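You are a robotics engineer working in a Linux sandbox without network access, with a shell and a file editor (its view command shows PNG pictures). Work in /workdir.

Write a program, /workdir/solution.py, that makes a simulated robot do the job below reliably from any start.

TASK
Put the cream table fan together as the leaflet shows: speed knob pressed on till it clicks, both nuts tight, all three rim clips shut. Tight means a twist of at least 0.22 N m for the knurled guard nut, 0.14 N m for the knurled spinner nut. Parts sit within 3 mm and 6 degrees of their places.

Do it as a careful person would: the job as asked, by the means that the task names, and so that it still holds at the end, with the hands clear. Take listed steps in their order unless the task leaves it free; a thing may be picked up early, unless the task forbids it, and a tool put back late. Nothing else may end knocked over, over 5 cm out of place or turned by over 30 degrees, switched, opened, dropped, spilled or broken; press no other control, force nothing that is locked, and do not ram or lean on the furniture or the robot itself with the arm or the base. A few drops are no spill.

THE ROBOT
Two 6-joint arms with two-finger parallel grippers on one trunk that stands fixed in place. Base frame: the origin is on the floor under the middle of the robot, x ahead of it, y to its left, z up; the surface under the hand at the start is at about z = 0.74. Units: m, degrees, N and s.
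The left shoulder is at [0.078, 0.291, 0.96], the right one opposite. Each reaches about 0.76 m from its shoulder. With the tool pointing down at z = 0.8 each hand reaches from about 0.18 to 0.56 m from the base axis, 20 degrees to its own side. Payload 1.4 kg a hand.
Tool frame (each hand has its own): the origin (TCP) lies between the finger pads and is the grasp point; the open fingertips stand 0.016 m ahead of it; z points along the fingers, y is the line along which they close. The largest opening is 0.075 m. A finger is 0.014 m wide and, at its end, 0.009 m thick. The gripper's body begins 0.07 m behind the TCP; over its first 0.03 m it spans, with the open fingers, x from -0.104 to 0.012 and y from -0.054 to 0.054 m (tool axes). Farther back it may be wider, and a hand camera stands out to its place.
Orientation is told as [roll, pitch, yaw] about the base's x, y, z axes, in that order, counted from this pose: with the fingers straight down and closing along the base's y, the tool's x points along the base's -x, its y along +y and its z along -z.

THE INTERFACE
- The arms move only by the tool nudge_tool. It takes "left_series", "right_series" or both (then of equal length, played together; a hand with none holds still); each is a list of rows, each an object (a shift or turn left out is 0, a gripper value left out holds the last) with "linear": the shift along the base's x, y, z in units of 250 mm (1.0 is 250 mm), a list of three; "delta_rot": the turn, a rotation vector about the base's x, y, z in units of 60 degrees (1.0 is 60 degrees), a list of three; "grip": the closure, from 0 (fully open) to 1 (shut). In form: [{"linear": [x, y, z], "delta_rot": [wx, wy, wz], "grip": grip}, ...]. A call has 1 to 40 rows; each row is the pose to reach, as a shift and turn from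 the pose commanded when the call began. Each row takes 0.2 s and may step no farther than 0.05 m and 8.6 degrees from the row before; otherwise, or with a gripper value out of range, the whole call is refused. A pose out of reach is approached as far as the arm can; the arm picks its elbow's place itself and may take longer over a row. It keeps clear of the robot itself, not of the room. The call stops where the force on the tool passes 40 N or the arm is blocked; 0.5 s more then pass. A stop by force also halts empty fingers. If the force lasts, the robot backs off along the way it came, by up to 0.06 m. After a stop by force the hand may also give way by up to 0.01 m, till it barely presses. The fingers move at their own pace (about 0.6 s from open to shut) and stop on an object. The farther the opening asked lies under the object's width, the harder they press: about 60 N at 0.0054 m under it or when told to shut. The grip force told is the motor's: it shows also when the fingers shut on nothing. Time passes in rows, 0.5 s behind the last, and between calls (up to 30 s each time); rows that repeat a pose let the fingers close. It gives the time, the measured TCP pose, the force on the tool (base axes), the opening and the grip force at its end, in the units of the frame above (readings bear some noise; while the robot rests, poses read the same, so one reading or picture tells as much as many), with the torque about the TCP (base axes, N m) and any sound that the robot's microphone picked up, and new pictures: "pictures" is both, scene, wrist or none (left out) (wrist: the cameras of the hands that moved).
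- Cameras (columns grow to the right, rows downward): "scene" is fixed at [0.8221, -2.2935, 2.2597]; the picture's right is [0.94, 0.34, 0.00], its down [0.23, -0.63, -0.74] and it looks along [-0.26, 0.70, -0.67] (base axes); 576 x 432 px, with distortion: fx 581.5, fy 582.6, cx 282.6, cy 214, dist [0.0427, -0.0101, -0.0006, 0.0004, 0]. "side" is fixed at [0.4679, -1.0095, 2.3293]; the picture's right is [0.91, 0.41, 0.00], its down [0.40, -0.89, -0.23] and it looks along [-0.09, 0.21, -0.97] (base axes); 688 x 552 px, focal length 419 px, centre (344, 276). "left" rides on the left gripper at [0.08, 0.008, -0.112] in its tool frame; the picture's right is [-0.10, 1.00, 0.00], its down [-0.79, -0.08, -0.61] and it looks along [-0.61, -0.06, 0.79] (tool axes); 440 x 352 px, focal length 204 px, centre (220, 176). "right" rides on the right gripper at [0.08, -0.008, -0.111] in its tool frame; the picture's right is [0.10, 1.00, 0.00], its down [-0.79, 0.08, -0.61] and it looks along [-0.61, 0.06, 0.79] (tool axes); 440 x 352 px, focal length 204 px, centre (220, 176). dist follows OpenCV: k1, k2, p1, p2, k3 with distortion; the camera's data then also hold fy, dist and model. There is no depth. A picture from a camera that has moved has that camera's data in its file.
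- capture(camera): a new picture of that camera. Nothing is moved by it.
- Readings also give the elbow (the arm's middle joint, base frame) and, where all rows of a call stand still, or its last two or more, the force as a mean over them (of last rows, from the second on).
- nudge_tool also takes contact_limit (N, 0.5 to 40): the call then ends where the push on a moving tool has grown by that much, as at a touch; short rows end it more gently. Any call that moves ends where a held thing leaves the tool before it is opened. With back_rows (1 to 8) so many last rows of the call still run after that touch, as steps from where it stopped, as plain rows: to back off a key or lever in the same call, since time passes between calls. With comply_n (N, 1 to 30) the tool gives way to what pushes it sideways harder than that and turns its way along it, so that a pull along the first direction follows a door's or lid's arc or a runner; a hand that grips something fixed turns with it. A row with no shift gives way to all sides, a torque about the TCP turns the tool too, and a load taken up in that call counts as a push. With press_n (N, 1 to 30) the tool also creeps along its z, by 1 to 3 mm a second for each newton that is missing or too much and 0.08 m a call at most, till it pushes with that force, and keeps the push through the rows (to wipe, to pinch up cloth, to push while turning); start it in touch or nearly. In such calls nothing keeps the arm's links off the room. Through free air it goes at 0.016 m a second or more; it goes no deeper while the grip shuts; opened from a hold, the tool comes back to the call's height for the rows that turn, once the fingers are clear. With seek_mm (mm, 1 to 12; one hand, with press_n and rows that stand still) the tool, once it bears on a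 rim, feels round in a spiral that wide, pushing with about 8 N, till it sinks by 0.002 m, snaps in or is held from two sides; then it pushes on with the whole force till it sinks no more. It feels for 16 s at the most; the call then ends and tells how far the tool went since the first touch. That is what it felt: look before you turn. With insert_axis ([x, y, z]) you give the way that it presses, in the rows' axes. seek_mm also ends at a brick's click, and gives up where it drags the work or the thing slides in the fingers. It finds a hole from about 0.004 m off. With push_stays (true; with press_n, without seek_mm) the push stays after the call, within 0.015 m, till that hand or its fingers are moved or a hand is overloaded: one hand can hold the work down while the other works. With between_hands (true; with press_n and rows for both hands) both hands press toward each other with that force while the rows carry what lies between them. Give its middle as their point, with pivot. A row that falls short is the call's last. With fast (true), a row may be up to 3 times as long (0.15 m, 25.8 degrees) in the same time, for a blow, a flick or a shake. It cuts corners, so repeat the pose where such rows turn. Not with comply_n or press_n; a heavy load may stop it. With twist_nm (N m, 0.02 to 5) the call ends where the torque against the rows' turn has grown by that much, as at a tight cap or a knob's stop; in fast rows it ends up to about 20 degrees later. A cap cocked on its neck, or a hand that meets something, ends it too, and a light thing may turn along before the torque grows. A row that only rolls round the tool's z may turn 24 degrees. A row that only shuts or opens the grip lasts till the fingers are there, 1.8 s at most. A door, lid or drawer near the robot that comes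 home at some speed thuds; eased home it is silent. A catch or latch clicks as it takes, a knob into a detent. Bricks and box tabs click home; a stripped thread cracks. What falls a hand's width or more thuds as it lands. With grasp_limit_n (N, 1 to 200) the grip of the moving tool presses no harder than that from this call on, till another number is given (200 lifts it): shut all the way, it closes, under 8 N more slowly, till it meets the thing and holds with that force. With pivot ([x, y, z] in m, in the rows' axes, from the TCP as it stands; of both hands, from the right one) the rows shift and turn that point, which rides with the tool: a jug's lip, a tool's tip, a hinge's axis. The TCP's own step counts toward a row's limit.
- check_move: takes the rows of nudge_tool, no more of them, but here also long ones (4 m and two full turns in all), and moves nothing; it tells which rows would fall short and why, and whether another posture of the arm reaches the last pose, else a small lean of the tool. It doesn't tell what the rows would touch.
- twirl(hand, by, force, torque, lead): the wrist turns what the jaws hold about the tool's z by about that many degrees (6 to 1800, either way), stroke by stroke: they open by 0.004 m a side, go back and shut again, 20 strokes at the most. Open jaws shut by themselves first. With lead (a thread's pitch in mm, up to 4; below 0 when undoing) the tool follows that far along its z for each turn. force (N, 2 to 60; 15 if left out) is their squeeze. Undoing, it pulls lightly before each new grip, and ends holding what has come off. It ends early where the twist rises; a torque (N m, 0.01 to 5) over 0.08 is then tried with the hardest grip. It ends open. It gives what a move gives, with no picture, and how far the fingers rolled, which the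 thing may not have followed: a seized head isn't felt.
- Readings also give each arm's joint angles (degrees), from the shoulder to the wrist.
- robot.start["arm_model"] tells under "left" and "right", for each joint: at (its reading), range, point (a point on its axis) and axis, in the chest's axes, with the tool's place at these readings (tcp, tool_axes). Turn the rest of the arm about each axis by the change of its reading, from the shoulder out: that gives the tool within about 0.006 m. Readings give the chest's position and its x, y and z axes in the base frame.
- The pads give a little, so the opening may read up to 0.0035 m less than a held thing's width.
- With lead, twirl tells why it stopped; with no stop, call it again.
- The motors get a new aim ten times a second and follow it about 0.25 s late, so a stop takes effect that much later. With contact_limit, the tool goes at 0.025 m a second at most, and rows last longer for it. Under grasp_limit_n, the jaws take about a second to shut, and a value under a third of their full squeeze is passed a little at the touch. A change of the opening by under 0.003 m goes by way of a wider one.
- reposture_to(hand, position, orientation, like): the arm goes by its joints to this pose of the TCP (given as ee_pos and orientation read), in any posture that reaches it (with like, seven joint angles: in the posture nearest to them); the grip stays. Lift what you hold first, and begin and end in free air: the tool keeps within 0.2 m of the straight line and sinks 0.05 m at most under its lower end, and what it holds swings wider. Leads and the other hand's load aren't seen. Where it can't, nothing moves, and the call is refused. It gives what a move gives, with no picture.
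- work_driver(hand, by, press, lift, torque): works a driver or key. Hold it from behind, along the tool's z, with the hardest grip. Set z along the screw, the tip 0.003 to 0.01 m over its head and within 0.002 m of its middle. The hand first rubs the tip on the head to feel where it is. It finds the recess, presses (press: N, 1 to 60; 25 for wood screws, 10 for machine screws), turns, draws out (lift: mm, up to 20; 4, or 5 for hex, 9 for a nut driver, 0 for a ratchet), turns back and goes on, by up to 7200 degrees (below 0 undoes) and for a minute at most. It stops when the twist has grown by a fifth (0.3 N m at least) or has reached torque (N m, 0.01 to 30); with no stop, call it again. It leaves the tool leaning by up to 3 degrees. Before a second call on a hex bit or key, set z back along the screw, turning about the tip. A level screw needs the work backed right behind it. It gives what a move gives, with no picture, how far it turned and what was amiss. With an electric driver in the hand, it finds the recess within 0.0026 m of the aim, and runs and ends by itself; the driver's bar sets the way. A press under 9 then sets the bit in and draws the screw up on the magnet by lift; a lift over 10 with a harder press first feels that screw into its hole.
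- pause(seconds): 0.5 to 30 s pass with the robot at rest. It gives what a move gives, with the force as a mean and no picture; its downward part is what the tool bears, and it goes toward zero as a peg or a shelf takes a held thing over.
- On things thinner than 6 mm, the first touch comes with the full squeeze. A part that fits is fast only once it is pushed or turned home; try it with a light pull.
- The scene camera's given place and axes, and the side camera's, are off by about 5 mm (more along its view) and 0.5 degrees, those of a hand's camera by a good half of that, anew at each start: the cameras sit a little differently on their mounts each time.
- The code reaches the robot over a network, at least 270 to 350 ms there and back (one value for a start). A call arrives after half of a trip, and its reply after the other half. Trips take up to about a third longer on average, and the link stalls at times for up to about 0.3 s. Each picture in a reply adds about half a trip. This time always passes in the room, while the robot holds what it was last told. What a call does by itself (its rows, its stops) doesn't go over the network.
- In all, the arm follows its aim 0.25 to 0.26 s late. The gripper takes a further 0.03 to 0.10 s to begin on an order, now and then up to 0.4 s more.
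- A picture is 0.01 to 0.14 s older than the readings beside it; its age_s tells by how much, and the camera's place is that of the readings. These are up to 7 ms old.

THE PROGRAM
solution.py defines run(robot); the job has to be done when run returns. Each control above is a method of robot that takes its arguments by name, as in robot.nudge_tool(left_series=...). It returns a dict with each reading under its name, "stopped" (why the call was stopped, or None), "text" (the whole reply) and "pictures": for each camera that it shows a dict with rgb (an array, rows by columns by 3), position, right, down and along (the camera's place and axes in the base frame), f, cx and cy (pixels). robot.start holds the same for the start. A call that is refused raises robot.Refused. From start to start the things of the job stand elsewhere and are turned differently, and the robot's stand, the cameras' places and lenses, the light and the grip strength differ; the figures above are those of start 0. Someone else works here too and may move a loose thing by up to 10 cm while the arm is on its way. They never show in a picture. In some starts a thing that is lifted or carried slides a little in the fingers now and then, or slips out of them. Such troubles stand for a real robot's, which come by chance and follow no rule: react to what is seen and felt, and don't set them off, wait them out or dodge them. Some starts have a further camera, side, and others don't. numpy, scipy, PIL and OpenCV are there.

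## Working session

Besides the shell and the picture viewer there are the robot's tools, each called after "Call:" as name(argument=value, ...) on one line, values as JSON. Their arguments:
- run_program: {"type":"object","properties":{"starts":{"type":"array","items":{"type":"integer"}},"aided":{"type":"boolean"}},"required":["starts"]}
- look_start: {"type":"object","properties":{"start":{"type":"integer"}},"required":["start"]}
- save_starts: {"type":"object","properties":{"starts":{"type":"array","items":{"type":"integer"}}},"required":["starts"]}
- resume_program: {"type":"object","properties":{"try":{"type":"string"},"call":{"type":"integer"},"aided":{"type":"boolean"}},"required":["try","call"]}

Start 0 reads:
clock: 0.0
left_ee_pos: [0.2929, 0.157, 1.0129]
left_orientation: [-0.6, 0.1, -0.2]
left_wrist_force: [0.4, 0.0, 0.2]
left_torque: [-0.01, 0.0, -0.01]
left_grip_width: 0.075
left_grasp_force: 0.1
left_joint angles: [27.0, 8.9, 0.0, 87.5, 83.4, 89.4, 26.8]
left_elbow: [0.1145, 0.2724, 1.2209]
right_ee_pos: [0.2563, -0.0947, 1.0122]
right_orientation: [-0.2, 0.0, 0.2]
right_wrist_force: [1.0, 0.5, 0.2]
right_torque: [-0.02, 0.0, 0.0]
right_grip_width: 0.0751
right_grasp_force: 0.1
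right_joint angles: [40.6, 10.2, 0.0, 86.1, 83.8, 90.2, 40.4]
right_elbow: [0.1117, -0.2565, 1.2175]
chest position: [-0.0, 0.0001, 0.9602]
chest axes: [[1.0, -0.0002, 0.0], [0.0002, 1.0, 0.0], [0.0, 0.0, 1.0]]
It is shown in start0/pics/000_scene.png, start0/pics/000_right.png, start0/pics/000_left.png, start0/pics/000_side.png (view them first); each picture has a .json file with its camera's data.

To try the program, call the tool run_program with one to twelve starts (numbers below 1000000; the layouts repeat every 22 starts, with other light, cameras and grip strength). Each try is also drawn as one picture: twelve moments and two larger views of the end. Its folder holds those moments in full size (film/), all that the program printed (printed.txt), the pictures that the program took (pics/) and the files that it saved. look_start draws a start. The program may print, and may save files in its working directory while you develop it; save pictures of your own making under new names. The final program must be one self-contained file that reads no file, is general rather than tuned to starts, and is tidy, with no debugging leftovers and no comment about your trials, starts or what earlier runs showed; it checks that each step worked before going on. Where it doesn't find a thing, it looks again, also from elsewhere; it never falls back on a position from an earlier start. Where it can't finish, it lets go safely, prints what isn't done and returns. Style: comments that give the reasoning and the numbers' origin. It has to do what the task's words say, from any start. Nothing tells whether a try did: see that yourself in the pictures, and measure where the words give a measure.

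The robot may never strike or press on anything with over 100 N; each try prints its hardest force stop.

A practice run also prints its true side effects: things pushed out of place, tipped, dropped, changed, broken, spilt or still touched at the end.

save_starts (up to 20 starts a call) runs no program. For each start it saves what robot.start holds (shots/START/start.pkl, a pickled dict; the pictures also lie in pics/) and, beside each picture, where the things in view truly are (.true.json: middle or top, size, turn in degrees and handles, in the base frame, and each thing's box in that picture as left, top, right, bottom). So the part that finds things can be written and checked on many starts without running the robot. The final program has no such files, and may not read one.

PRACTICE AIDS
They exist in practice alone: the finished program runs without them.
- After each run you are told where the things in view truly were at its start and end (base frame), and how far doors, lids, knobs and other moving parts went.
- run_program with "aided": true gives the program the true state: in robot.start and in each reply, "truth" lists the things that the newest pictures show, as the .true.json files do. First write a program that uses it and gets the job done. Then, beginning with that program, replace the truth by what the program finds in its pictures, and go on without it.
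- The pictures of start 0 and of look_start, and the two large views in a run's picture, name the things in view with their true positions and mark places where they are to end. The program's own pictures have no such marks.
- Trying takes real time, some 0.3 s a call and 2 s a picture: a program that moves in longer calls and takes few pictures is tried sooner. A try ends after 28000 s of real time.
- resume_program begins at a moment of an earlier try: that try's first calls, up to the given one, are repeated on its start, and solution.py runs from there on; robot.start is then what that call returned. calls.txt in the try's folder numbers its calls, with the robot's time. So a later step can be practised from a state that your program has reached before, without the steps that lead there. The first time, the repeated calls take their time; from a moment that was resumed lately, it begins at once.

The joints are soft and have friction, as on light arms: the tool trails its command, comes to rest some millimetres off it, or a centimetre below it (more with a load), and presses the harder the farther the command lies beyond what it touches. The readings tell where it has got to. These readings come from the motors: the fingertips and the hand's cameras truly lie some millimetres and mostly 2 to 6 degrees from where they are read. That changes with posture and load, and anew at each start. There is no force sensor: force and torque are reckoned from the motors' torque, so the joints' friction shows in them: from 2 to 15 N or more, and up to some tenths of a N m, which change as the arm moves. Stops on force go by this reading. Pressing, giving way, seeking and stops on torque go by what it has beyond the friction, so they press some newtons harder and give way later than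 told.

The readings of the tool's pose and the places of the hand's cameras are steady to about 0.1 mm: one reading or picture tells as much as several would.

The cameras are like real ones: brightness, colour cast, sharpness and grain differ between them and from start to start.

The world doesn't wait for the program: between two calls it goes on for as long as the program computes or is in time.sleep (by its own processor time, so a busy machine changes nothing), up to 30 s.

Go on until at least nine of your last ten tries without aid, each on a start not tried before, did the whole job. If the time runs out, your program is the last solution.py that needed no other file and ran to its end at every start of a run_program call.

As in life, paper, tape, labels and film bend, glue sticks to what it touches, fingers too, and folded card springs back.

```bash
cd /workdir; ls -laR . | head -60; nproc; free -g; python3 -c "import cv2, scipy, numpy; print(cv2.__version__, scipy.__version__, numpy.__version__)"
```

```text
.:
total 16
drwxr-xr-x  4 agent agent 4096 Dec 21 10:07 .
drwxr-xr-x 22 root  root  4096 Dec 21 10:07 ..
drwxr-xr-x  2 agent agent 4096 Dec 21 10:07 pics
drwxr-xr-x  3 agent agent 4096 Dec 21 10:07 start0

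./pics:
total 8
drwxr-xr-x 2 agent agent 4096 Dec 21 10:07 .
drwxr-xr-x 4 agent agent 4096 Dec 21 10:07 ..

./start0:
total 12
drwxr-xr-x 3 agent agent 4096 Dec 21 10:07 .
drwxr-xr-x 4 agent agent 4096 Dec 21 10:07 ..
drwxr-xr-x 2 agent agent 4096 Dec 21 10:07 pics

./start0/pics:
total 1496
drwxr-xr-x 2 agent agent   4096 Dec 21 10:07 .
drwxr-xr-x 3 agent agent   4096 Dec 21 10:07 ..
-rw-r--r-- 1 agent agent    197 Jan  1  1970 000_left.json
-rw-r--r-- 1 agent agent 254749 Jan  1  1970 000_left.png
-rw-r--r-- 1 agent agent    199 Jan  1  1970 000_right.json
-rw-r--r-- 1 agent agent 244291 Jan  1  1970 000_right.png
-rw-r--r-- 1 agent agent    276 Jan  1  1970 000_scene.json
-rw-r--r-- 1 agent agent 368040 Jan  1  1970 000_scene.png
-rw-r--r-- 1 agent agent    195 Jan  1  1970 000_side.json
-rw-r--r-- 1 agent agent 634330 Jan  1  1970 000_side.png
2
               total        used        free      shared  buff/cache   available
Mem:               3           0           3           0           0           3
Swap:              0           0           0
4.12.0 1.16.1 2.3.5
```

View /workdir/start0/pics/000_scene.png

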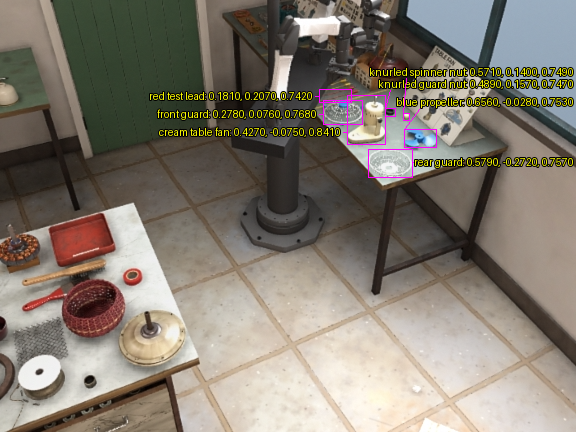

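View /workdir/start0/pics/000_right.png

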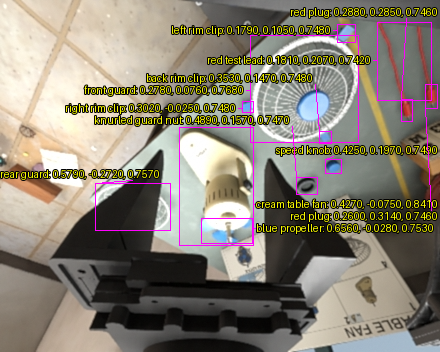

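View /workdir/start0/pics/000_left.png

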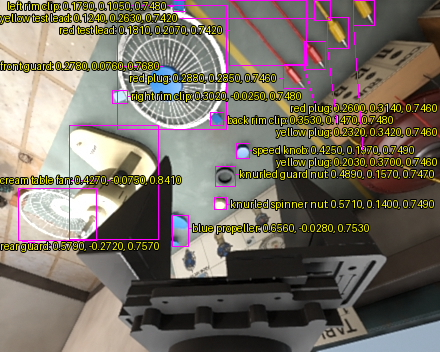

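View /workdir/start0/pics/000_side.png

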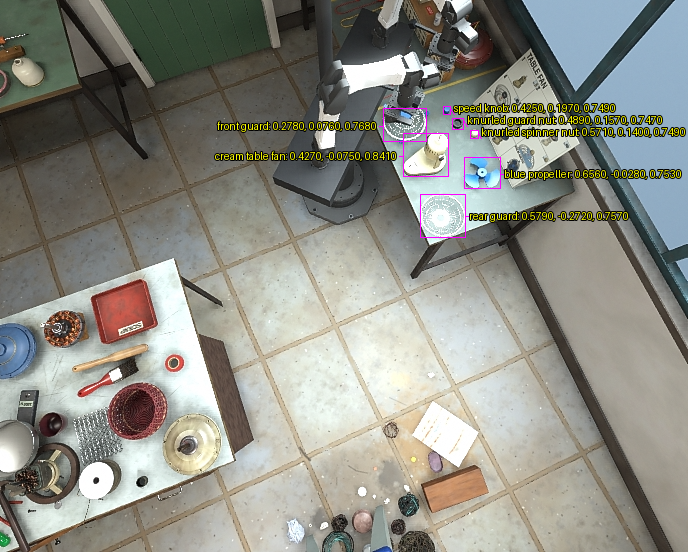

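Call:
save_starts(starts=[0,1,2,3,4,5,6,7,8,9,10,11,12,13,14,15,16,17,18,19])

```text
shots/0: start.pkl, pics/000_scene.true.json, pics/000_right.true.json, pics/000_left.true.json, pics/000_side.true.json
shots/1: start.pkl, pics/000_scene.true.json, pics/000_right.true.json, pics/000_left.true.json, pics/000_side.true.json
shots/2: start.pkl, pics/000_scene.true.json, pics/000_right.true.json, pics/000_left.true.json, pics/000_side.true.json
shots/3: start.pkl, pics/000_scene.true.json, pics/000_right.true.json, pics/000_left.true.json, pics/000_side.true.json
shots/4: start.pkl, pics/000_scene.true.json, pics/000_right.true.json, pics/000_left.true.json, pics/000_side.true.json
shots/5: start.pkl, pics/000_scene.true.json, pics/000_right.true.json, pics/000_left.true.json, pics/000_side.true.json
shots/6: start.pkl, pics/000_scene.true.json, pics/000_right.true.json, pics/000_left.true.json, pics/000_side.true.json
shots/7: start.pkl, pics/000_scene.true.json, pics/000_right.true.json, pics/000_left.true.json, pics/000_side.true.json
shots/8: start.pkl, pics/000_scene.true.json, pics/000_right.true.json, pics/000_left.true.json, pics/000_side.true.json
shots/9: start.pkl, pics/000_scene.true.json, pics/000_right.true.json, pics/000_left.true.json, pics/000_side.true.json
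shots/10: start.pkl, pics/000_scene.true.json, pics/000_right.true.json, pics/000_left.true.json, pics/000_side.true.json
shots/11: start.pkl, pics/000_scene.true.json, pics/000_right.true.json, pics/000_left.true.json, pics/000_side.true.json
shots/12: start.pkl, pics/000_scene.true.json, pics/000_right.true.json, pics/000_left.true.json, pics/000_side.true.json
shots/13: start.pkl, pics/000_scene.true.json, pics/000_right.true.json, pics/000_left.true.json, pics/000_side.true.json
shots/14: start.pkl, pics/000_scene.true.json, pics/000_right.true.json, pics/000_left.true.json, pics/000_side.true.json
shots/15: start.pkl, pics/000_scene.true.json, pics/000_right.true.json, pics/000_left.true.json, pics/000_side.true.json
shots/16: start.pkl, pics/000_scene.true.json, pics/000_right.true.json, pics/000_left.true.json, pics/000_side.true.json
shots/17: start.pkl, pics/000_scene.true.json, pics/000_right.true.json, pics/000_left.true.json, pics/000_side.true.json
shots/18: start.pkl, pics/000_scene.true.json, pics/000_right.true.json, pics/000_left.true.json, pics/000_side.true.json
shots/19: start.pkl, pics/000_scene.true.json, pics/000_right.true.json, pics/000_left.true.json, pics/000_side.true.json
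```

```bash
cd /workdir; cat start0/pics/*.json; ls shots shots/0 shots/0/pics; cat shots/0/pics/*left*.true.json
```

```text
{"position": [0.2134, 0.1661, 1.125], "right": [0.101, 0.9948, -0.0119], "down": [0.7887, -0.0727, 0.6104], "along": [0.6063, -0.0711, -0.792], "f": 203.7, "cx": 220.0, "cy": 176.0, "age_s": 0.105}{"position": [0.1761, -0.102, 1.1237], "right": [-0.1008, 0.9949, -0.0042], "down": [0.7875, 0.0824, 0.6109], "along": [0.6081, 0.0583, -0.7917], "f": 203.7, "cx": 220.0, "cy": 176.0, "age_s": 0.112}{"position": [0.8221, -2.2935, 2.2597], "right": [0.9387, 0.3446, 0.0], "down": [0.2313, -0.6302, -0.7412], "along": [-0.2554, 0.6958, -0.6713], "f": 581.5, "cx": 282.6, "cy": 214.0, "fy": 582.6, "dist": [0.0427, -0.0101, -0.0006, 0.0004, 0], "model": "radial", "age_s": 0.09}{"position": [0.4679, -1.0095, 2.3293], "right": [0.913, 0.408, 0.0], "down": [0.3969, -0.8881, -0.232], "along": [-0.0947, 0.2119, -0.9727], "f": 419.0, "cx": 344.0, "cy": 276.0, "age_s": 0.083}shots:
0
1
10
11
12
13
14
15
16
17
18
19
2
3
4
5
6
7
8
9

shots/0:
pics
start.pkl

shots/0/pics:
000_left.json
000_left.png
000_left.true.json
000_right.json
000_right.png
000_right.true.json
000_scene.json
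000_scene.png
000_scene.true.json
000_side.json
000_side.png
000_side.true.json
{"time_s": 0.0, "things": [{"name": "cream table fan", "centre": [0.427, -0.075, 0.841], "size": [0.124, 0.184, 0.203], "yaw": -42.0, "tilt": 0, "foot_top_z": [0.74, 0.943], "box": [69, 125, 158, 239]}, {"name": "rear guard", "centre": [0.579, -0.272, 0.757], "size": [0.18, 0.18, 0.034], "yaw": 65.0, "tilt": 0, "foot_top_z": [0.74, 0.774], "box": [18, 188, 96, 240]}, {"name": "blue propeller", "centre": [0.656, -0.028, 0.753], "size": [0.144, 0.145, 0.026], "yaw": -130.0, "tilt": 0, "foot_top_z": [0.74, 0.766], "box": [172, 215, 188, 246]}, {"name": "front guard", "centre": [0.278, 0.076, 0.768], "size": [0.187, 0.187, 0.056], "yaw": -47.0, "tilt": 0, "foot_top_z": [0.74, 0.796], "box": [117, 5, 226, 129]}, {"name": "speed knob", "centre": [0.425, 0.197, 0.749], "size": [0.027, 0.027, 0.018], "yaw": 43.0, "tilt": 0, "foot_top_z": [0.74, 0.758], "box": [236, 143, 249, 158]}, {"name": "knurled guard nut", "centre": [0.489, 0.157, 0.747], "size": [0.045, 0.045, 0.015], "yaw": 158.0, "tilt": 0, "foot_top_z": [0.74, 0.755], "box": [215, 166, 235, 186]}, {"name": "knurled spinner nut", "centre": [0.571, 0.14, 0.749], "size": [0.031, 0.031, 0.019], "yaw": -159.0, "tilt": 0, "foot_top_z": [0.74, 0.759], "box": [214, 197, 226, 209]}, {"name": "back rim clip", "centre": [0.353, 0.147, 0.748], "moves": "turns", "axis": [0.69, -0.73, 0.0], "pivot": [0.347, 0.141, 0.746], "now": 110.0, "shut_open": [0.0, 110.0], "box": [210, 112, 223, 125]}, {"name": "right rim clip", "centre": [0.302, -0.025, 0.748], "moves": "turns", "axis": [-0.97, -0.23, 0.0], "pivot": [0.3, -0.017, 0.746], "now": 110.0, "shut_open": [0.0, 110.0], "box": [112, 90, 127, 103]}, {"name": "red plug", "centre": [0.288, 0.285, 0.746], "size":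 [0.012, 0.012, 0.053], "yaw": -45.0, "tilt": 90, "foot_top_z": [0.74, 0.752], "box": [283, 64, 305, 88]}, {"name": "left rim clip", "centre": [0.179, 0.105, 0.748], "moves": "turns", "axis": [0.28, 0.96, 0.0], "pivot": [0.187, 0.103, 0.746], "now": 110.0, "shut_open": [0.0, 110.0], "box": [173, 0, 185, 11]}, {"name": "red test lead", "centre": [0.181, 0.207, 0.742], "corners": [[0.241, 0.295, 0.746], [0.108, 0.155, 0.742], [0.129, 0.132, 0.742], [0.269, 0.267, 0.746]], "top_z": 0.746, "box": [229, 0, 306, 65]}, {"name": "red plug", "centre": [0.26, 0.314, 0.746], "size": [0.012, 0.012, 0.053], "yaw": -45.0, "tilt": 90, "foot_top_z": [0.74, 0.752], "box": [304, 41, 325, 69]}, {"name": "yellow plug", "centre": [0.232, 0.342, 0.746], "size": [0.012, 0.012, 0.053], "yaw": -45.0, "tilt": 90, "foot_top_z": [0.74, 0.752], "box": [327, 17, 348, 48]}, {"name": "yellow test lead", "centre": [0.124, 0.263, 0.742], "corners": [[0.185, 0.351, 0.746], [0.048, 0.206, 0.742], [0.068, 0.189, 0.742], [0.213, 0.323, 0.746]], "top_z": 0.746, "box": [314, 0, 330, 20]}, {"name": "yellow plug", "centre": [0.203, 0.37, 0.746], "size": [0.012, 0.012, 0.053], "yaw": -45.0, "tilt": 90, "foot_top_z": [0.74, 0.752], "box": [353, 0, 374, 25]}]}
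```

Call:
save_starts(starts=[20,21,22,23,24,25,26,27,28,29,30,31,32,33,34,35,36,37,38,39])

```text
shots/20: start.pkl, pics/000_scene.true.json, pics/000_right.true.json, pics/000_left.true.json, pics/000_side.true.json
shots/21: start.pkl, pics/000_scene.true.json, pics/000_right.true.json, pics/000_left.true.json, pics/000_side.true.json
shots/22: start.pkl, pics/000_scene.true.json, pics/000_right.true.json, pics/000_left.true.json, pics/000_side.true.json
shots/23: start.pkl, pics/000_scene.true.json, pics/000_right.true.json, pics/000_left.true.json, pics/000_side.true.json
shots/24: start.pkl, pics/000_scene.true.json, pics/000_right.true.json, pics/000_left.true.json, pics/000_side.true.json
shots/25: start.pkl, pics/000_scene.true.json, pics/000_right.true.json, pics/000_left.true.json, pics/000_side.true.json
shots/26: start.pkl, pics/000_scene.true.json, pics/000_right.true.json, pics/000_left.true.json, pics/000_side.true.json
shots/27: start.pkl, pics/000_scene.true.json, pics/000_right.true.json, pics/000_left.true.json, pics/000_side.true.json
shots/28: start.pkl, pics/000_scene.true.json, pics/000_right.true.json, pics/000_left.true.json, pics/000_side.true.json
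shots/29: start.pkl, pics/000_scene.true.json, pics/000_right.true.json, pics/000_left.true.json, pics/000_side.true.json
shots/30: start.pkl, pics/000_scene.true.json, pics/000_right.true.json, pics/000_left.true.json, pics/000_side.true.json
shots/31: start.pkl, pics/000_scene.true.json, pics/000_right.true.json, pics/000_left.true.json, pics/000_side.true.json
shots/32: start.pkl, pics/000_scene.true.json, pics/000_right.true.json, pics/000_left.true.json, pics/000_side.true.json
shots/33: start.pkl, pics/000_scene.true.json, pics/000_right.true.json, pics/000_left.true.json, pics/000_side.true.json
shots/34: start.pkl, pics/000_scene.true.json, pics/000_right.true.json, pics/000_left.true.json, pics/000_side.true.json
shots/35: start.pkl, pics/000_scene.true.json, pics/000_right.true.json, pics/000_left.true.json, pics/000_side.true.json
shots/36: start.pkl, pics/000_scene.true.json, pics/000_right.true.json, pics/000_left.true.json, pics/000_side.true.json
shots/37: start.pkl, pics/000_scene.true.json, pics/000_right.true.json, pics/000_left.true.json, pics/000_side.true.json
shots/38: start.pkl, pics/000_scene.true.json, pics/000_right.true.json, pics/000_left.true.json, pics/000_side.true.json
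shots/39: start.pkl, pics/000_scene.true.json, pics/000_right.true.json, pics/000_left.true.json, pics/000_side.true.json
```

```bash
cd /workdir; python3 -c "
import pickle, json, glob, numpy as np
s=pickle.load(open('shots/0/start.pkl','rb'))
for k,v in s.items():
    if k=='pictures':
        for c,p in v.items(): print(c,{a:(b.shape if a=='rgb' else b) for a,b in p.items()})
    elif k=='text': print(k, len(v))
    else: print(k,v)
names=['cream table fan','rear guard','blue propeller','front guard','speed knob','knurled guard nut','knurled spinner nut']
for i in range(22):
    T={}
    for f in glob.glob(f'shots/{i}/pics/*.true.json'):
        for t in json.load(open(f))['things']: T[t['name']]=t
    print(i, ' | '.join('%s %s'%(np.round(T[n]['centre'][:2],2).tolist(),int(T[n]['yaw'])) if n in T else '?' for n in names), T[names[0]]['foot_top_z'] if names[0] in T else [k for k in T if 'fan' in k])
"
```

```text
stopped None
text 694
clock 0.0
left_ee_pos [0.2929, 0.157, 1.0129]
left_orientation [-0.6, 0.1, -0.2]
left_wrist_force [0.4, 0.0, 0.2]
left_torque [-0.01, 0.0, -0.01]
left_grip_width 0.075
left_grasp_force 0.1
left_joint angles [27.0, 8.9, 0.0, 87.5, 83.4, 89.4, 26.8]
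left_elbow [0.1145, 0.2724, 1.2209]
right_ee_pos [0.2563, -0.0947, 1.0122]
right_orientation [-0.2, 0.0, 0.2]
right_wrist_force [1.0, 0.5, 0.2]
right_torque [-0.02, 0.0, 0.0]
right_grip_width 0.0751
right_grasp_force 0.1
right_joint angles [40.6, 10.2, 0.0, 86.1, 83.8, 90.2, 40.4]
right_elbow [0.1117, -0.2565, 1.2175]
chest position [-0.0, 0.0001, 0.9602]
chest axes [[1.0, -0.0002, 0.0], [0.0002, 1.0, 0.0], [0.0, 0.0, 1.0]]
scene {'position': array([ 0.8221, -2.2935,  2.2597]), 'right': array([0.9387, 0.3446, 0.    ]), 'down': array([ 0.2313, -0.6302, -0.7412]), 'along': array([-0.2554,  0.6958, -0.6713]), 'f': 581.5, 'cx': 282.6, 'cy': 214.0, 'fy': 582.6, 'dist': array([ 0.0427, -0.0101, -0.0006,  0.0004,  0.    ]), 'model': 'radial', 'age_s': 0.09, 'rgb': (432, 576, 3)}
right {'position': array([ 0.1761, -0.102 ,  1.1237]), 'right': array([-0.1008,  0.9949, -0.0042]), 'down': array([0.7875, 0.0824, 0.6109]), 'along': array([ 0.6081,  0.0583, -0.7917]), 'f': 203.7, 'cx': 220.0, 'cy': 176.0, 'age_s': 0.112, 'rgb': (352, 440, 3)}
left {'position': array([0.2134, 0.1661, 1.125 ]), 'right': array([ 0.101 ,  0.9948, -0.0119]), 'down': array([ 0.7887, -0.0727,  0.6104]), 'along': array([ 0.6063, -0.0711, -0.792 ]), 'f': 203.7, 'cx': 220.0, 'cy': 176.0, 'age_s': 0.105, 'rgb': (352, 440, 3)}
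side {'position': array([ 0.4679, -1.0095,  2.3293]), 'right': array([0.913, 0.408, 0.   ]), 'down': array([ 0.3969, -0.8881, -0.232 ]), 'along': array([-0.0947,  0.2119, -0.9727]), 'f': 419.0, 'cx': 344.0, 'cy': 276.0, 'age_s': 0.083, 'rgb': (552, 688, 3)}
arm_model {'left': {'at': [27.0, 8.89, 0.0, 87.53, 83.41, 89.39, 26.84], 'range': [[-148.0, 173.0], [-88.0, 118.0], [0.0, 0.0], [2.0, 175.0], [-88.0, 88.0], [2.0, 178.0], [-118.0, 118.0]], 'point': [[0.06, 0.3, -0.0409], [0.0778, 0.2909, 0.0], [0.0778, 0.2909, 0.0], [0.1141, 0.2724, 0.2608], [0.337, 0.1588, 0.2931], [0.3724, 0.1408, 0.2192], [0.3372, 0.1583, 0.1838]], 'axis': [[0.0, 0.0, -1.0], [0.454, 0.891, 0.0], [0.0, 0.0, 0.0], [0.454, 0.891, 0.0], [0.454, 0.891, 0.0], [0.891, -0.454, 0.0031], [0.0021, 0.0109, 0.9999]], 'slides': [False, False, False, False, False, False, False], 'tcp': [0.2929, 0.157, 0.0529], 'tool_axes': [[-1.0, 0.0029, 0.0021], [0.0029, 0.9999, -0.0109], [-0.0021, -0.0109, -0.9999]]}, 'right': {'at': [40.64, 10.19, 0.0, 86.13, 83.81, 90.17, 40.43], 'range': [[-148.0, 173.0], [-88.0, 118.0], [0.0, 0.0], [2.0, 175.0], [-88.0, 88.0], [2.0, 178.0], [-118.0, 118.0]], 'point': [[0.06, -0.3, -0.0409], [0.0752, -0.287, 0.0], [0.0752, -0.287, 0.0], [0.1106, -0.2565, 0.2598], [0.3004, -0.0936, 0.2925], [0.3303, -0.068, 0.2184], [0.3003, -0.0939, 0.1832]], 'axis': [[0.0, 0.0, 1.0], [-0.6513, 0.7588, 0.0], [0.0, 0.0, 0.0], [-0.6513, 0.7588, 0.0], [-0.6513, 0.7588, 0.0], [-0.7588, -0.6513, 0.0024], [0.0001, -0.0039, -1.0]], 'slides': [False, False, False, False, False, False, False], 'tcp': [0.2563, -0.0946, 0.0522], 'tool_axes': [[-1.0, -0.0037, -0.0001], [-0.0036, 1.0, -0.0039], [0.0001, -0.0039, -1.0]]}}
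0 [0.43, -0.08] -42 | [0.58, -0.27] 65 | [0.66, -0.03] -130 | [0.28, 0.08] -47 | [0.42, 0.2] 43 | [0.49, 0.16] 158 | [0.57, 0.14] -159 [0.74, 0.943]
1 [0.43, -0.07] -42 | [0.56, -0.21] -38 | [0.67, -0.01] 39 | [0.29, 0.08] -35 | [0.46, 0.11] 54 | [0.51, 0.05] 136 | [0.35, 0.25] -148 [0.74, 0.943]
2 [0.43, -0.08] -41 | [0.56, -0.22] -48 | [0.69, -0.05] 5 | [0.32, 0.12] -52 | [0.44, 0.19] 30 | [0.41, 0.26] -21 | [0.58, 0.07] -144 [0.74, 0.943]
3 [0.54, -0.16] -45 | [0.66, -0.29] -47 | [0.72, -0.06] -39 | [0.43, -0.02] -48 | [0.53, 0.22] 91 | [0.63, 0.05] 55 | [0.45, 0.17] -102 [0.74, 0.943]
4 [0.44, -0.09] -54 | [0.58, -0.21] -45 | [0.68, -0.04] 7 | [0.27, 0.09] -52 | [0.37, 0.0] -25 | [0.57, 0.13] 111 | [0.34, 0.24] -63 [0.74, 0.943]
5 [0.4, -0.05] -37 | [0.54, -0.19] -43 | [0.66, -0.02] 5 | [0.27, 0.09] -45 | [0.5, 0.07] 143 | [0.48, 0.15] 109 | [0.43, 0.2] 2 [0.74, 0.943]
6 [0.43, -0.06] -50 | [0.57, -0.23] -46 | [0.69, -0.05] 5 | [0.29, 0.08] -51 | [0.41, 0.18] -29 | [0.53, 0.18] -178 | [0.57, 0.11] 126 [0.74, 0.943]
7 [0.46, -0.08] -37 | [0.59, -0.22] -46 | [0.72, -0.08] 130 | [0.29, 0.07] -46 | [0.48, 0.15] -134 | [0.41, 0.18] 28 | [0.31, 0.24] -139 [0.74, 0.943]
8 [0.45, -0.1] -45 | [0.58, -0.22] -49 | [0.72, -0.08] -146 | [0.31, 0.07] -43 | [0.56, 0.12] 90 | [0.54, 0.03] 151 | [0.34, 0.26] 7 [0.74, 0.943]
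9 [0.47, -0.11] -48 | [0.62, -0.25] -47 | [0.74, -0.1] 19 | [0.35, 0.04] -37 | [0.64, 0.08] -30 | [0.47, 0.14] -168 | [0.51, 0.22] -82 [0.74, 0.943]
10 [0.5, -0.04] 140 | [0.64, -0.21] 116 | [0.73, 0.0] -46 | [0.32, 0.11] -40 | [0.4, 0.26] 145 | [0.59, 0.08] -34 | [0.48, 0.17] 146 [0.74, 0.943]
11 [0.44, -0.08] -41 | [0.57, -0.22] -51 | [0.69, -0.05] 5 | [0.3, 0.09] -33 | [0.35, 0.27] -145 | [0.55, 0.17] 8 | [0.51, 0.11] -47 [0.74, 0.943]
12 [0.48, -0.05] -52 | [0.61, -0.19] -44 | [0.73, -0.02] 5 | [0.34, 0.09] -44 | [0.57, 0.17] -152 | [0.49, 0.2] 147 | [0.44, 0.3] 76 [0.74, 0.943]
13 [0.51, -0.15] -34 | [0.65, -0.3] -47 | [0.7, -0.06] 138 | [0.41, 0.08] -44 | [0.5, 0.24] -139 | [0.61, 0.01] -55 | [0.58, 0.12] -149 [0.74, 0.943]
14 [0.42, -0.08] -47 | [0.55, -0.2] -47 | [0.69, -0.05] 5 | [0.29, 0.07] -48 | [0.53, 0.03] 38 | [0.54, 0.12] -60 | [0.45, 0.16] -84 [0.74, 0.943]
15 [0.45, -0.06] -40 | [0.55, -0.21] -44 | [0.69, -0.05] 5 | [0.29, 0.1] -57 | [0.52, 0.13] 110 | [0.48, 0.31] -97 | [0.48, 0.21] 122 [0.74, 0.943]
16 [0.44, -0.06] -43 | [0.58, -0.23] -41 | [0.69, -0.05] 5 | [0.33, 0.1] -45 | [0.5, 0.12] -78 | [0.52, 0.19] 154 | [0.55, 0.04] -79 [0.74, 0.943]
17 [0.52, -0.16] -47 | [0.67, -0.29] -44 | [0.67, -0.03] -47 | [0.4, 0.02] -36 | [0.43, 0.19] -147 | [0.51, 0.18] 150 | [0.59, 0.08] 173 [0.74, 0.943]
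18 [0.51, -0.17] -41 | [0.65, -0.28] -45 | [0.76, -0.12] 5 | [0.38, -0.02] -39 | [0.61, 0.02] 176 | [0.53, 0.14] 175 | [0.53, 0.04] 40 [0.74, 0.943]
19 [0.44, -0.08] -53 | [0.57, -0.22] -45 | [0.64, 0.0] 44 | [0.29, 0.08] -49 | [0.48, 0.2] 117 | [0.52, 0.16] 38 | [0.41, 0.17] -78 [0.74, 0.943]
20 [0.48, -0.14] -39 | [0.61, -0.28] -139 | [0.73, -0.09] 5 | [0.38, 0.09] -45 | [0.49, 0.2] -55 | [0.64, 0.05] -178 | [0.53, 0.02] -76 [0.74, 0.943]
21 [0.51, -0.03] 138 | [0.58, -0.21] -45 | [0.73, -0.11] 43 | [0.3, 0.08] -36 | [0.42, 0.3] 68 | [0.51, 0.16] -115 | [0.43, 0.21] 138 [0.74, 0.943]
```

```bash
cd /workdir; python3 -c "
import cv2, numpy as np, os
for c in ['left','right']:
    ims=[cv2.imread(f'shots/{i}/pics/000_{c}.png') for i in range(12)]
    cv2.imwrite(f'pics/m_{c}.png', np.vstack([np.hstack(ims[r*4:r*4+4]) for r in range(3)]))
im=cv2.imread('shots/0/pics/000_side.png')[30:260,360:600]
cv2.imwrite('pics/side0.png', cv2.resize(im,None,fx=4,fy=4,interpolation=cv2.INTER_CUBIC))
"; python3 -c "
import pickle
s=pickle.load(open('/workdir/shots/0/start.pkl','rb')); print(s['text'])"; pip list 2>/dev/null | head -60
```

```text
clock: 0.0
left_ee_pos: [0.2929, 0.157, 1.0129]
left_orientation: [-0.6, 0.1, -0.2]
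left_wrist_force: [0.4, 0.0, 0.2]
left_torque: [-0.01, 0.0, -0.01]
left_grip_width: 0.075
left_grasp_force: 0.1
left_joint angles: [27.0, 8.9, 0.0, 87.5, 83.4, 89.4, 26.8]
left_elbow: [0.1145, 0.2724, 1.2209]
right_ee_pos: [0.2563, -0.0947, 1.0122]
right_orientation: [-0.2, 0.0, 0.2]
right_wrist_force: [1.0, 0.5, 0.2]
right_torque: [-0.02, 0.0, 0.0]
right_grip_width: 0.0751
right_grasp_force: 0.1
right_joint angles: [40.6, 10.2, 0.0, 86.1, 83.8, 90.2, 40.4]
right_elbow: [0.1117, -0.2565, 1.2175]
chest position: [-0.0, 0.0001, 0.9602]
chest axes: [[1.0, -0.0002, 0.0], [0.0002, 1.0, 0.0], [0.0, 0.0, 1.0]]
```

View /workdir/pics/m_left.png

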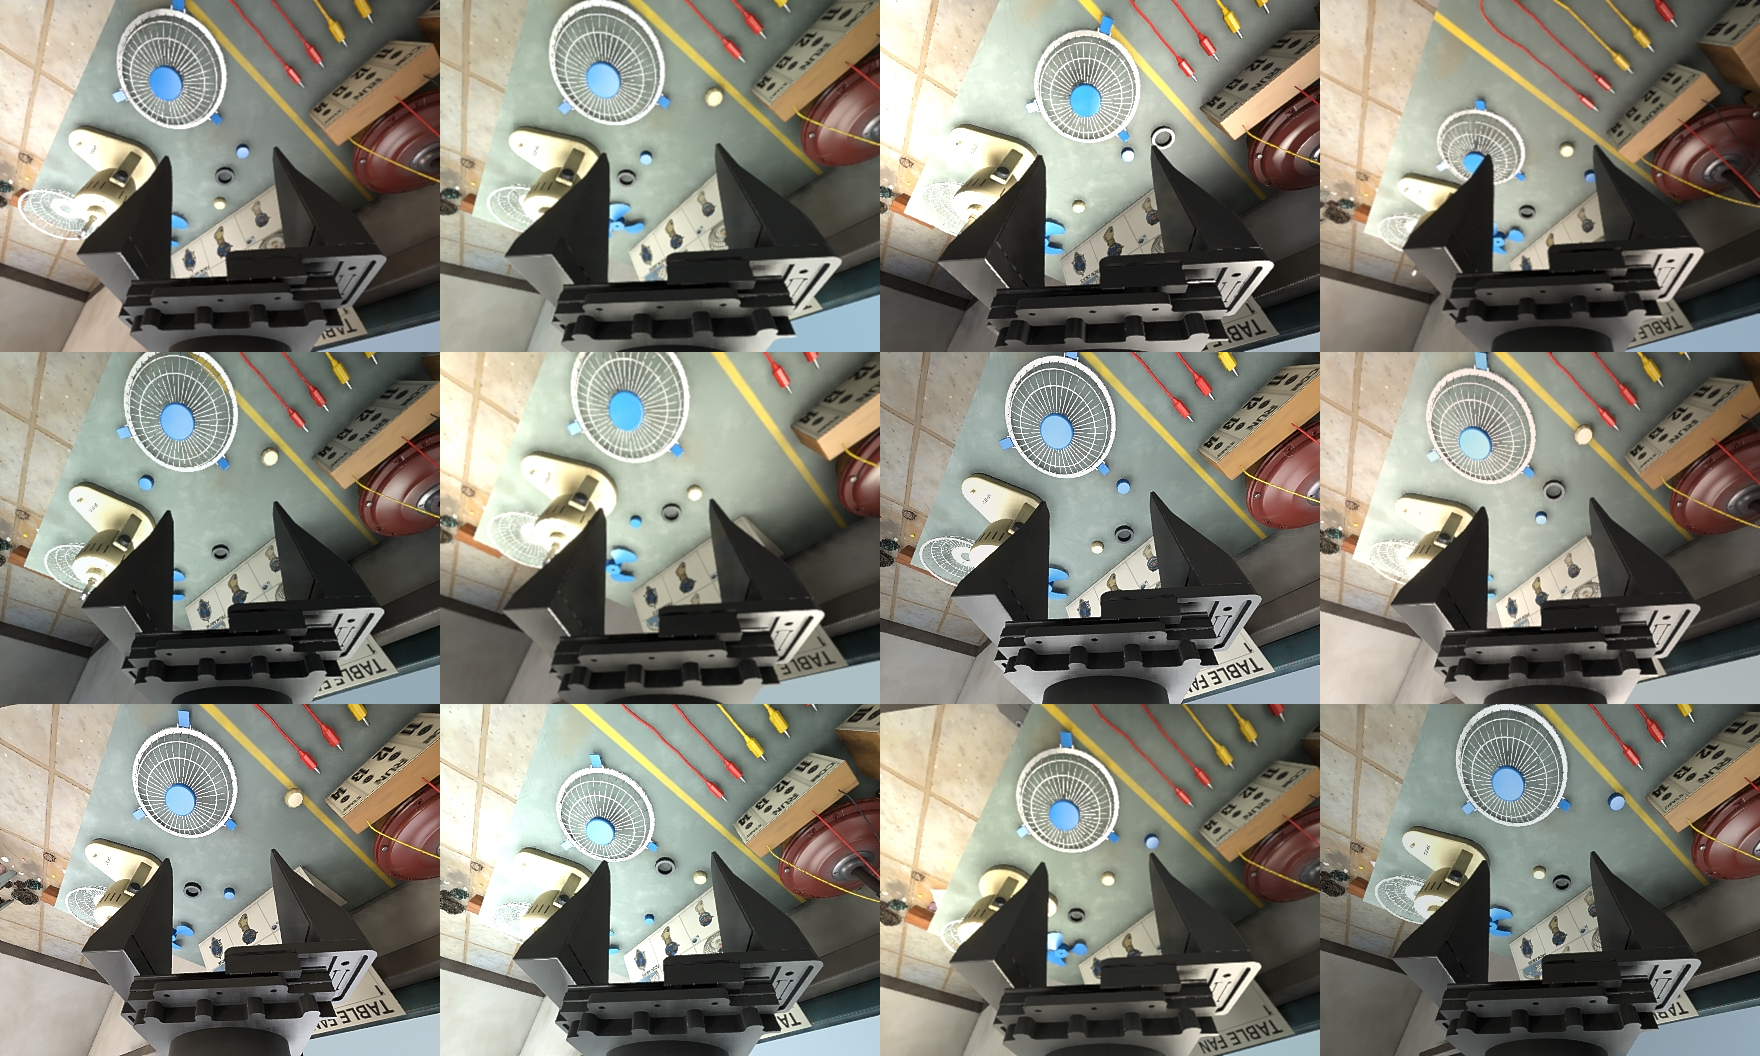

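View /workdir/pics/side0.png

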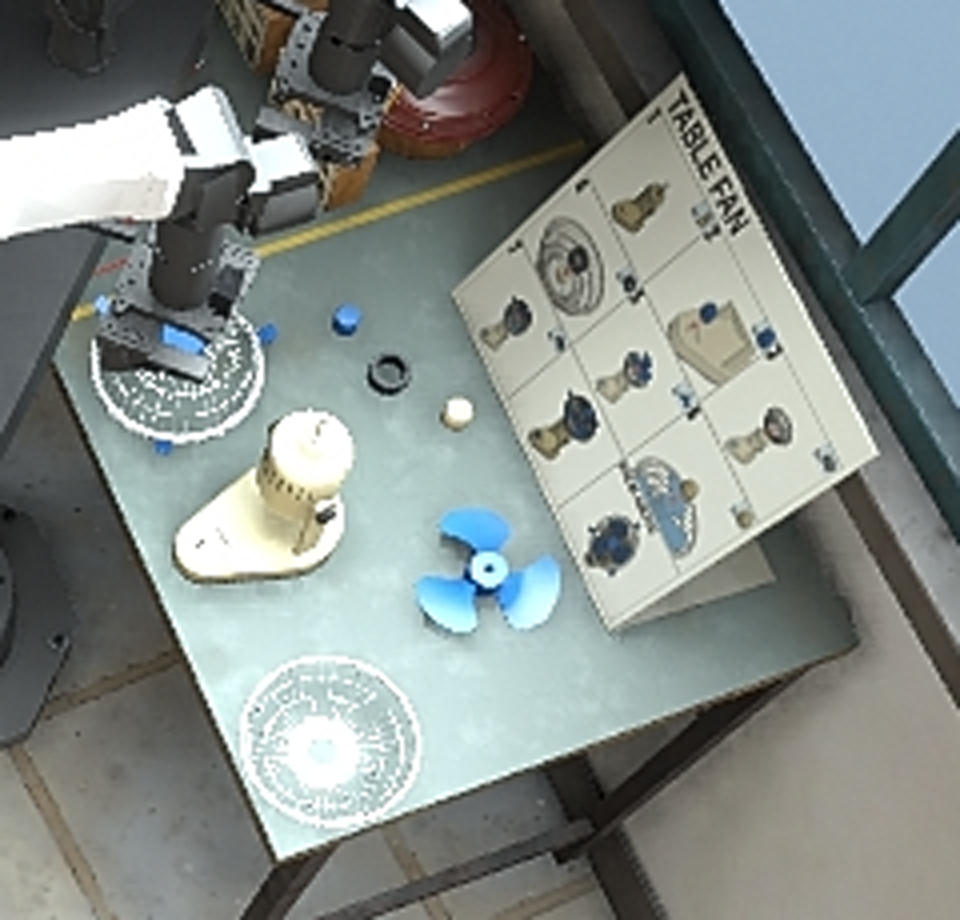

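```bash
mkdir -p /workdir/dev; cd /workdir; cat > dev/kin.py <<'EOF'
import numpy as np
from scipy.spatial.transform import Rotation as Rot
DOWN=np.diag([-1.,1.,-1.])
def rv(v): return Rot.from_rotvec(np.asarray(v,float)).as_matrix()
def rot_of(o): return Rot.from_euler('xyz',o,degrees=True).as_matrix()@DOWN
def ori_of(R): return Rot.from_matrix(R@DOWN).as_euler('xyz',degrees=True)
class Kin:
    def __init__(s,start,side):
        m=start['arm_model'][side]; idx=[0,1,3,4,5,6]
        C=np.array(start['chest axes']).T; c=np.array(start['chest position'])
        s.q0=np.radians(np.array(m['at'])[idx]); s.lim=np.radians(np.array(m['range'])[idx])
        s.pt=np.array(m['point'])[idx]@C.T+c; s.ax=np.array(m['axis'])[idx]@C.T
        s.ax/=np.linalg.norm(s.ax,axis=1)[:,None]
        s.p0=C@np.array(m['tcp'])+c; s.R0=Rot.from_matrix(C@np.array(m['tool_axes']).T).as_matrix()
    def fk(s,q,full=False):
        R=np.eye(3); t=np.zeros(3); P=[];A=[]
        for i in range(6):
            P.append(R@s.pt[i]+t);A.append(R@s.ax[i])
            Ri=rv(s.ax[i]*(q[i]-s.q0[i]))
            t=t+R@(s.pt[i]-Ri@s.pt[i]); R=R@Ri
        p=R@s.p0+t; Rt=R@s.R0
        if full: return p,Rt,np.array(P),np.array(A)
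        return p,Rt
    def ik(s,p,R,q=None,n=60):
        q=s.q0.copy() if q is None else q.copy()
        for _ in range(n):
            pp,RR,P,A=s.fk(q,True)
            e=np.r_[p-pp,0.2*Rot.from_matrix(R@RR.T).as_rotvec()]
            if np.linalg.norm(e)<1e-5: break
            J=np.vstack([np.cross(A,pp-P).T,0.2*A.T])
            dq=np.linalg.solve(J.T@J+1e-5*np.eye(6),J.T@e)
            q=q+dq*min(1,0.3/np.abs(dq).max())
        marg=np.degrees(np.minimum(q-s.lim[:,0],s.lim[:,1]-q)).min()
        return q,np.linalg.norm(e),marg
EOF
python3 -c "
import sys; sys.path.insert(0,'dev')
from kin import *
import pickle
s=pickle.load(open('shots/0/start.pkl','rb'))
for side in ['left','right']:
    k=Kin(s,side)
    print(side, np.linalg.norm(np.diff(k.pt,axis=0),axis=1), k.R0.T@(k.pt[5]-k.p0))
k=Kin(s,'right')
for z in [0.75,0.8,0.85,0.9,0.95,0.98,1.0,1.02,1.04]:
    o=[]
    for yaw in [0,90,-90]:
      ok=[]
      for r in np.arange(0.1,0.7,0.01):
        q,e,m=k.ik(np.array([0.06+r,-0.3,z]),rot_of([0,0,yaw]))
        if e<1e-3 and m>0: ok.append(r)
      o.append((round(min(ok),2),round(max(ok),2)) if ok else None)
    print(z,o)
# leaflet corners from side camera
c=s['pictures']['side']
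def ray(u,v): return c['along']+c['right']*(u-c['cx'])/c['f']+c['down']*(v-c['cy'])/c['f']
for u,v in [(453,295),(612,630)]:
    d=ray(360+u/4,30+v/4); print(c['position']+d*(0.74-c['position'][2])/d[2])
for u,v in [(683,72),(878,455)]:
  for z in (0.9,1.0,1.05):
    d=ray(360+u/4,30+v/4); print(c['position']+d*(z-c['position'][2])/d[2])
"

```

```text
left [0.04552428 0.26396322 0.25225515 0.08389499 0.05290038] [-4.40231154e-02  6.20893233e-07 -1.30999830e-01]
right [0.04552856 0.26396865 0.25224937 0.08390578 0.05300802] [-4.40144429e-02  2.84839376e-05 -1.30997016e-01]
0.75 [(np.float64(0.1), np.float64(0.49)), (np.float64(0.1), np.float64(0.53)), (np.float64(0.1), np.float64(0.53))]
0.8 [(np.float64(0.1), np.float64(0.48)), (np.float64(0.1), np.float64(0.52)), (np.float64(0.1), np.float64(0.52))]
0.85 [(np.float64(0.1), np.float64(0.47)), (np.float64(0.1), np.float64(0.51)), (np.float64(0.1), np.float64(0.51))]
0.9 [(np.float64(0.1), np.float64(0.45)), (np.float64(0.1), np.float64(0.49)), (np.float64(0.1), np.float64(0.49))]
0.95 [(np.float64(0.1), np.float64(0.41)), (np.float64(0.1), np.float64(0.45)), (np.float64(0.1), np.float64(0.45))]
0.98 [(np.float64(0.1), np.float64(0.38)), (np.float64(0.1), np.float64(0.42)), (np.float64(0.1), np.float64(0.42))]
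1.0 [(np.float64(0.1), np.float64(0.35)), (np.float64(0.13), np.float64(0.39)), (np.float64(0.13), np.float64(0.39))]
1.02 [(np.float64(0.14), np.float64(0.31)), (np.float64(0.18), np.float64(0.35)), (np.float64(0.18), np.float64(0.35))]
1.04 [None, None, None]
[0.51096131 0.26373806 0.74      ]
[ 0.79432675 -0.0390124   0.74      ]
[0.63043078 0.47139041 0.9       ]
[0.61905942 0.36778092 1.        ]
[0.61337374 0.31597617 1.05      ]
[0.93377414 0.1370418  0.9       ]
[0.90117958 0.05682478 1.        ]
[0.88488229 0.01671627 1.05      ]
```

```bash
cd /workdir; cat > dev/lib.py <<'EOF'
import numpy as np, pickle, json
from kin import *
def rotv(R): return Rot.from_matrix(R).as_rotvec()
class Bot:
    def __init__(s,robot):
        s.r=robot; s.last=robot.start; s.log=[]
        am=robot.start if 'arm_model' in robot.start else pickle.load(open('/workdir/shots/0/start.pkl','rb'))
        s.kin={h:Kin(am,h) for h in ('left','right')}
        s.cmd={h:s.pose(h) for h in ('left','right')}
    def pose(s,h): return np.array(s.last[h+'_ee_pos']),rot_of(s.last[h+'_orientation'])
    def q(s,h): return np.radians(np.array(s.last[h+'_joint angles'])[[0,1,3,4,5,6]])
    def keep(s,res,tag=''):
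        s.last=res; res['tag']=tag; res['cmd']={h:(s.cmd[h][0].copy(),s.cmd[h][1].copy()) for h in s.cmd}; s.log.append(res); return res
    def show(s,h,tag=''):
        p,R=s.pose(h); pc,Rc=s.cmd[h]
        print(tag,h,'t',s.last['clock'],'p',p.round(4),'err',((p-pc)*1000).round(1),np.degrees(rotv(R@Rc.T)).round(1),'F',s.last[h+'_wrist_force'],'T',s.last[h+'_torque'],'w',s.last[h+'_grip_width'],'q',s.last[h+'_joint angles'],s.last['stopped'])
    def go(s,h,p=None,R=None,grip=None,step=0.03,deg=7,hold=1,tag='',**kw):
        p0,R0=s.cmd[h]; p=p0 if p is None else np.array(p,float); R=R0 if R is None else R
        d=p-p0; w=rotv(R@R0.T)
        n=max(1,int(np.ceil(max(np.linalg.norm(d)/step,np.degrees(np.linalg.norm(w))/deg))))
        n=min(n,40-hold)
        rows=[]
        for f in list(np.arange(1,n+1)/n)+[1]*hold:
            r={'linear':(d*f/0.25).tolist(),'delta_rot':(np.degrees(w)*f/60).tolist()}
            if grip is not None: r['grip']=grip
            rows.append(r)
        res=s.r.nudge_tool(**{h+'_series':rows},**kw)
        s.cmd[h]=(p,R); s.keep(res,tag); s.show(h,tag)
        if res['stopped']: print(res['text']); s.cmd[h]=s.pose(h)
        return res
    def save(s): pickle.dump([dict(r) for r in s.log],open('log.pkl','wb'))
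def tool(az,tilt,roll=0):
    "fingers lean by tilt from straight down towards azimuth az; roll about the fingers"
    return rv([0,0,np.radians(az)])@rv([0,-np.radians(tilt),0])@DOWN@rv([0,0,np.radians(roll)])
EOF
cat > solution.py <<'EOF'
import sys, os
sys.path.insert(0,'/workdir/dev')
from lib import *
def run(robot):
    print(os.getcwd(), dir(robot))
    b=Bot(robot)
    b.go('left',[0.25,0.3,1.0],tool(0,0),pictures='wrist')
    b.go('right',[0.45,-0.08,1.08],tool(40,50),pictures='wrist')
    b.go('right',[0.56,0.06,1.05],tool(42,55),pictures='wrist')
    b.go('right',[0.58,0.05,1.0],tool(42,50),pictures='wrist')
    b.go('right',[0.62,0.05,1.0],tool(42,60),pictures='wrist')
    print(b.last['text'])
    b.save()
EOF
python3 -c "
import sys; sys.path.insert(0,'dev')
from lib import *
s=pickle.load(open('shots/0/start.pkl','rb'))
k=Kin(s,'right')
for p,R in [([0.45,-0.08,1.08],tool(40,50)),([0.56,0.06,1.05],tool(42,55)),([0.58,0.05,1.0],tool(42,50)),([0.62,0.05,1.0],tool(42,60))]:
    q,e,m=k.ik(np.array(p),R); print(np.degrees(q).round(),e,m)
"
```

```text
[26.  6. 87. 38. 80. -9.] 1.3825119949047294e-06 50.435891858547635
[34. 44. 42. 39. 84. -4.] 7.24776726646048e-07 39.939911693805016
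[32. 53. 36. 42. 83. -6.] 1.1395850165333285e-06 33.61149833838549
[30. 52. 44. 25. 79. -6.] 8.102313219529593e-08 42.09482400479174
```

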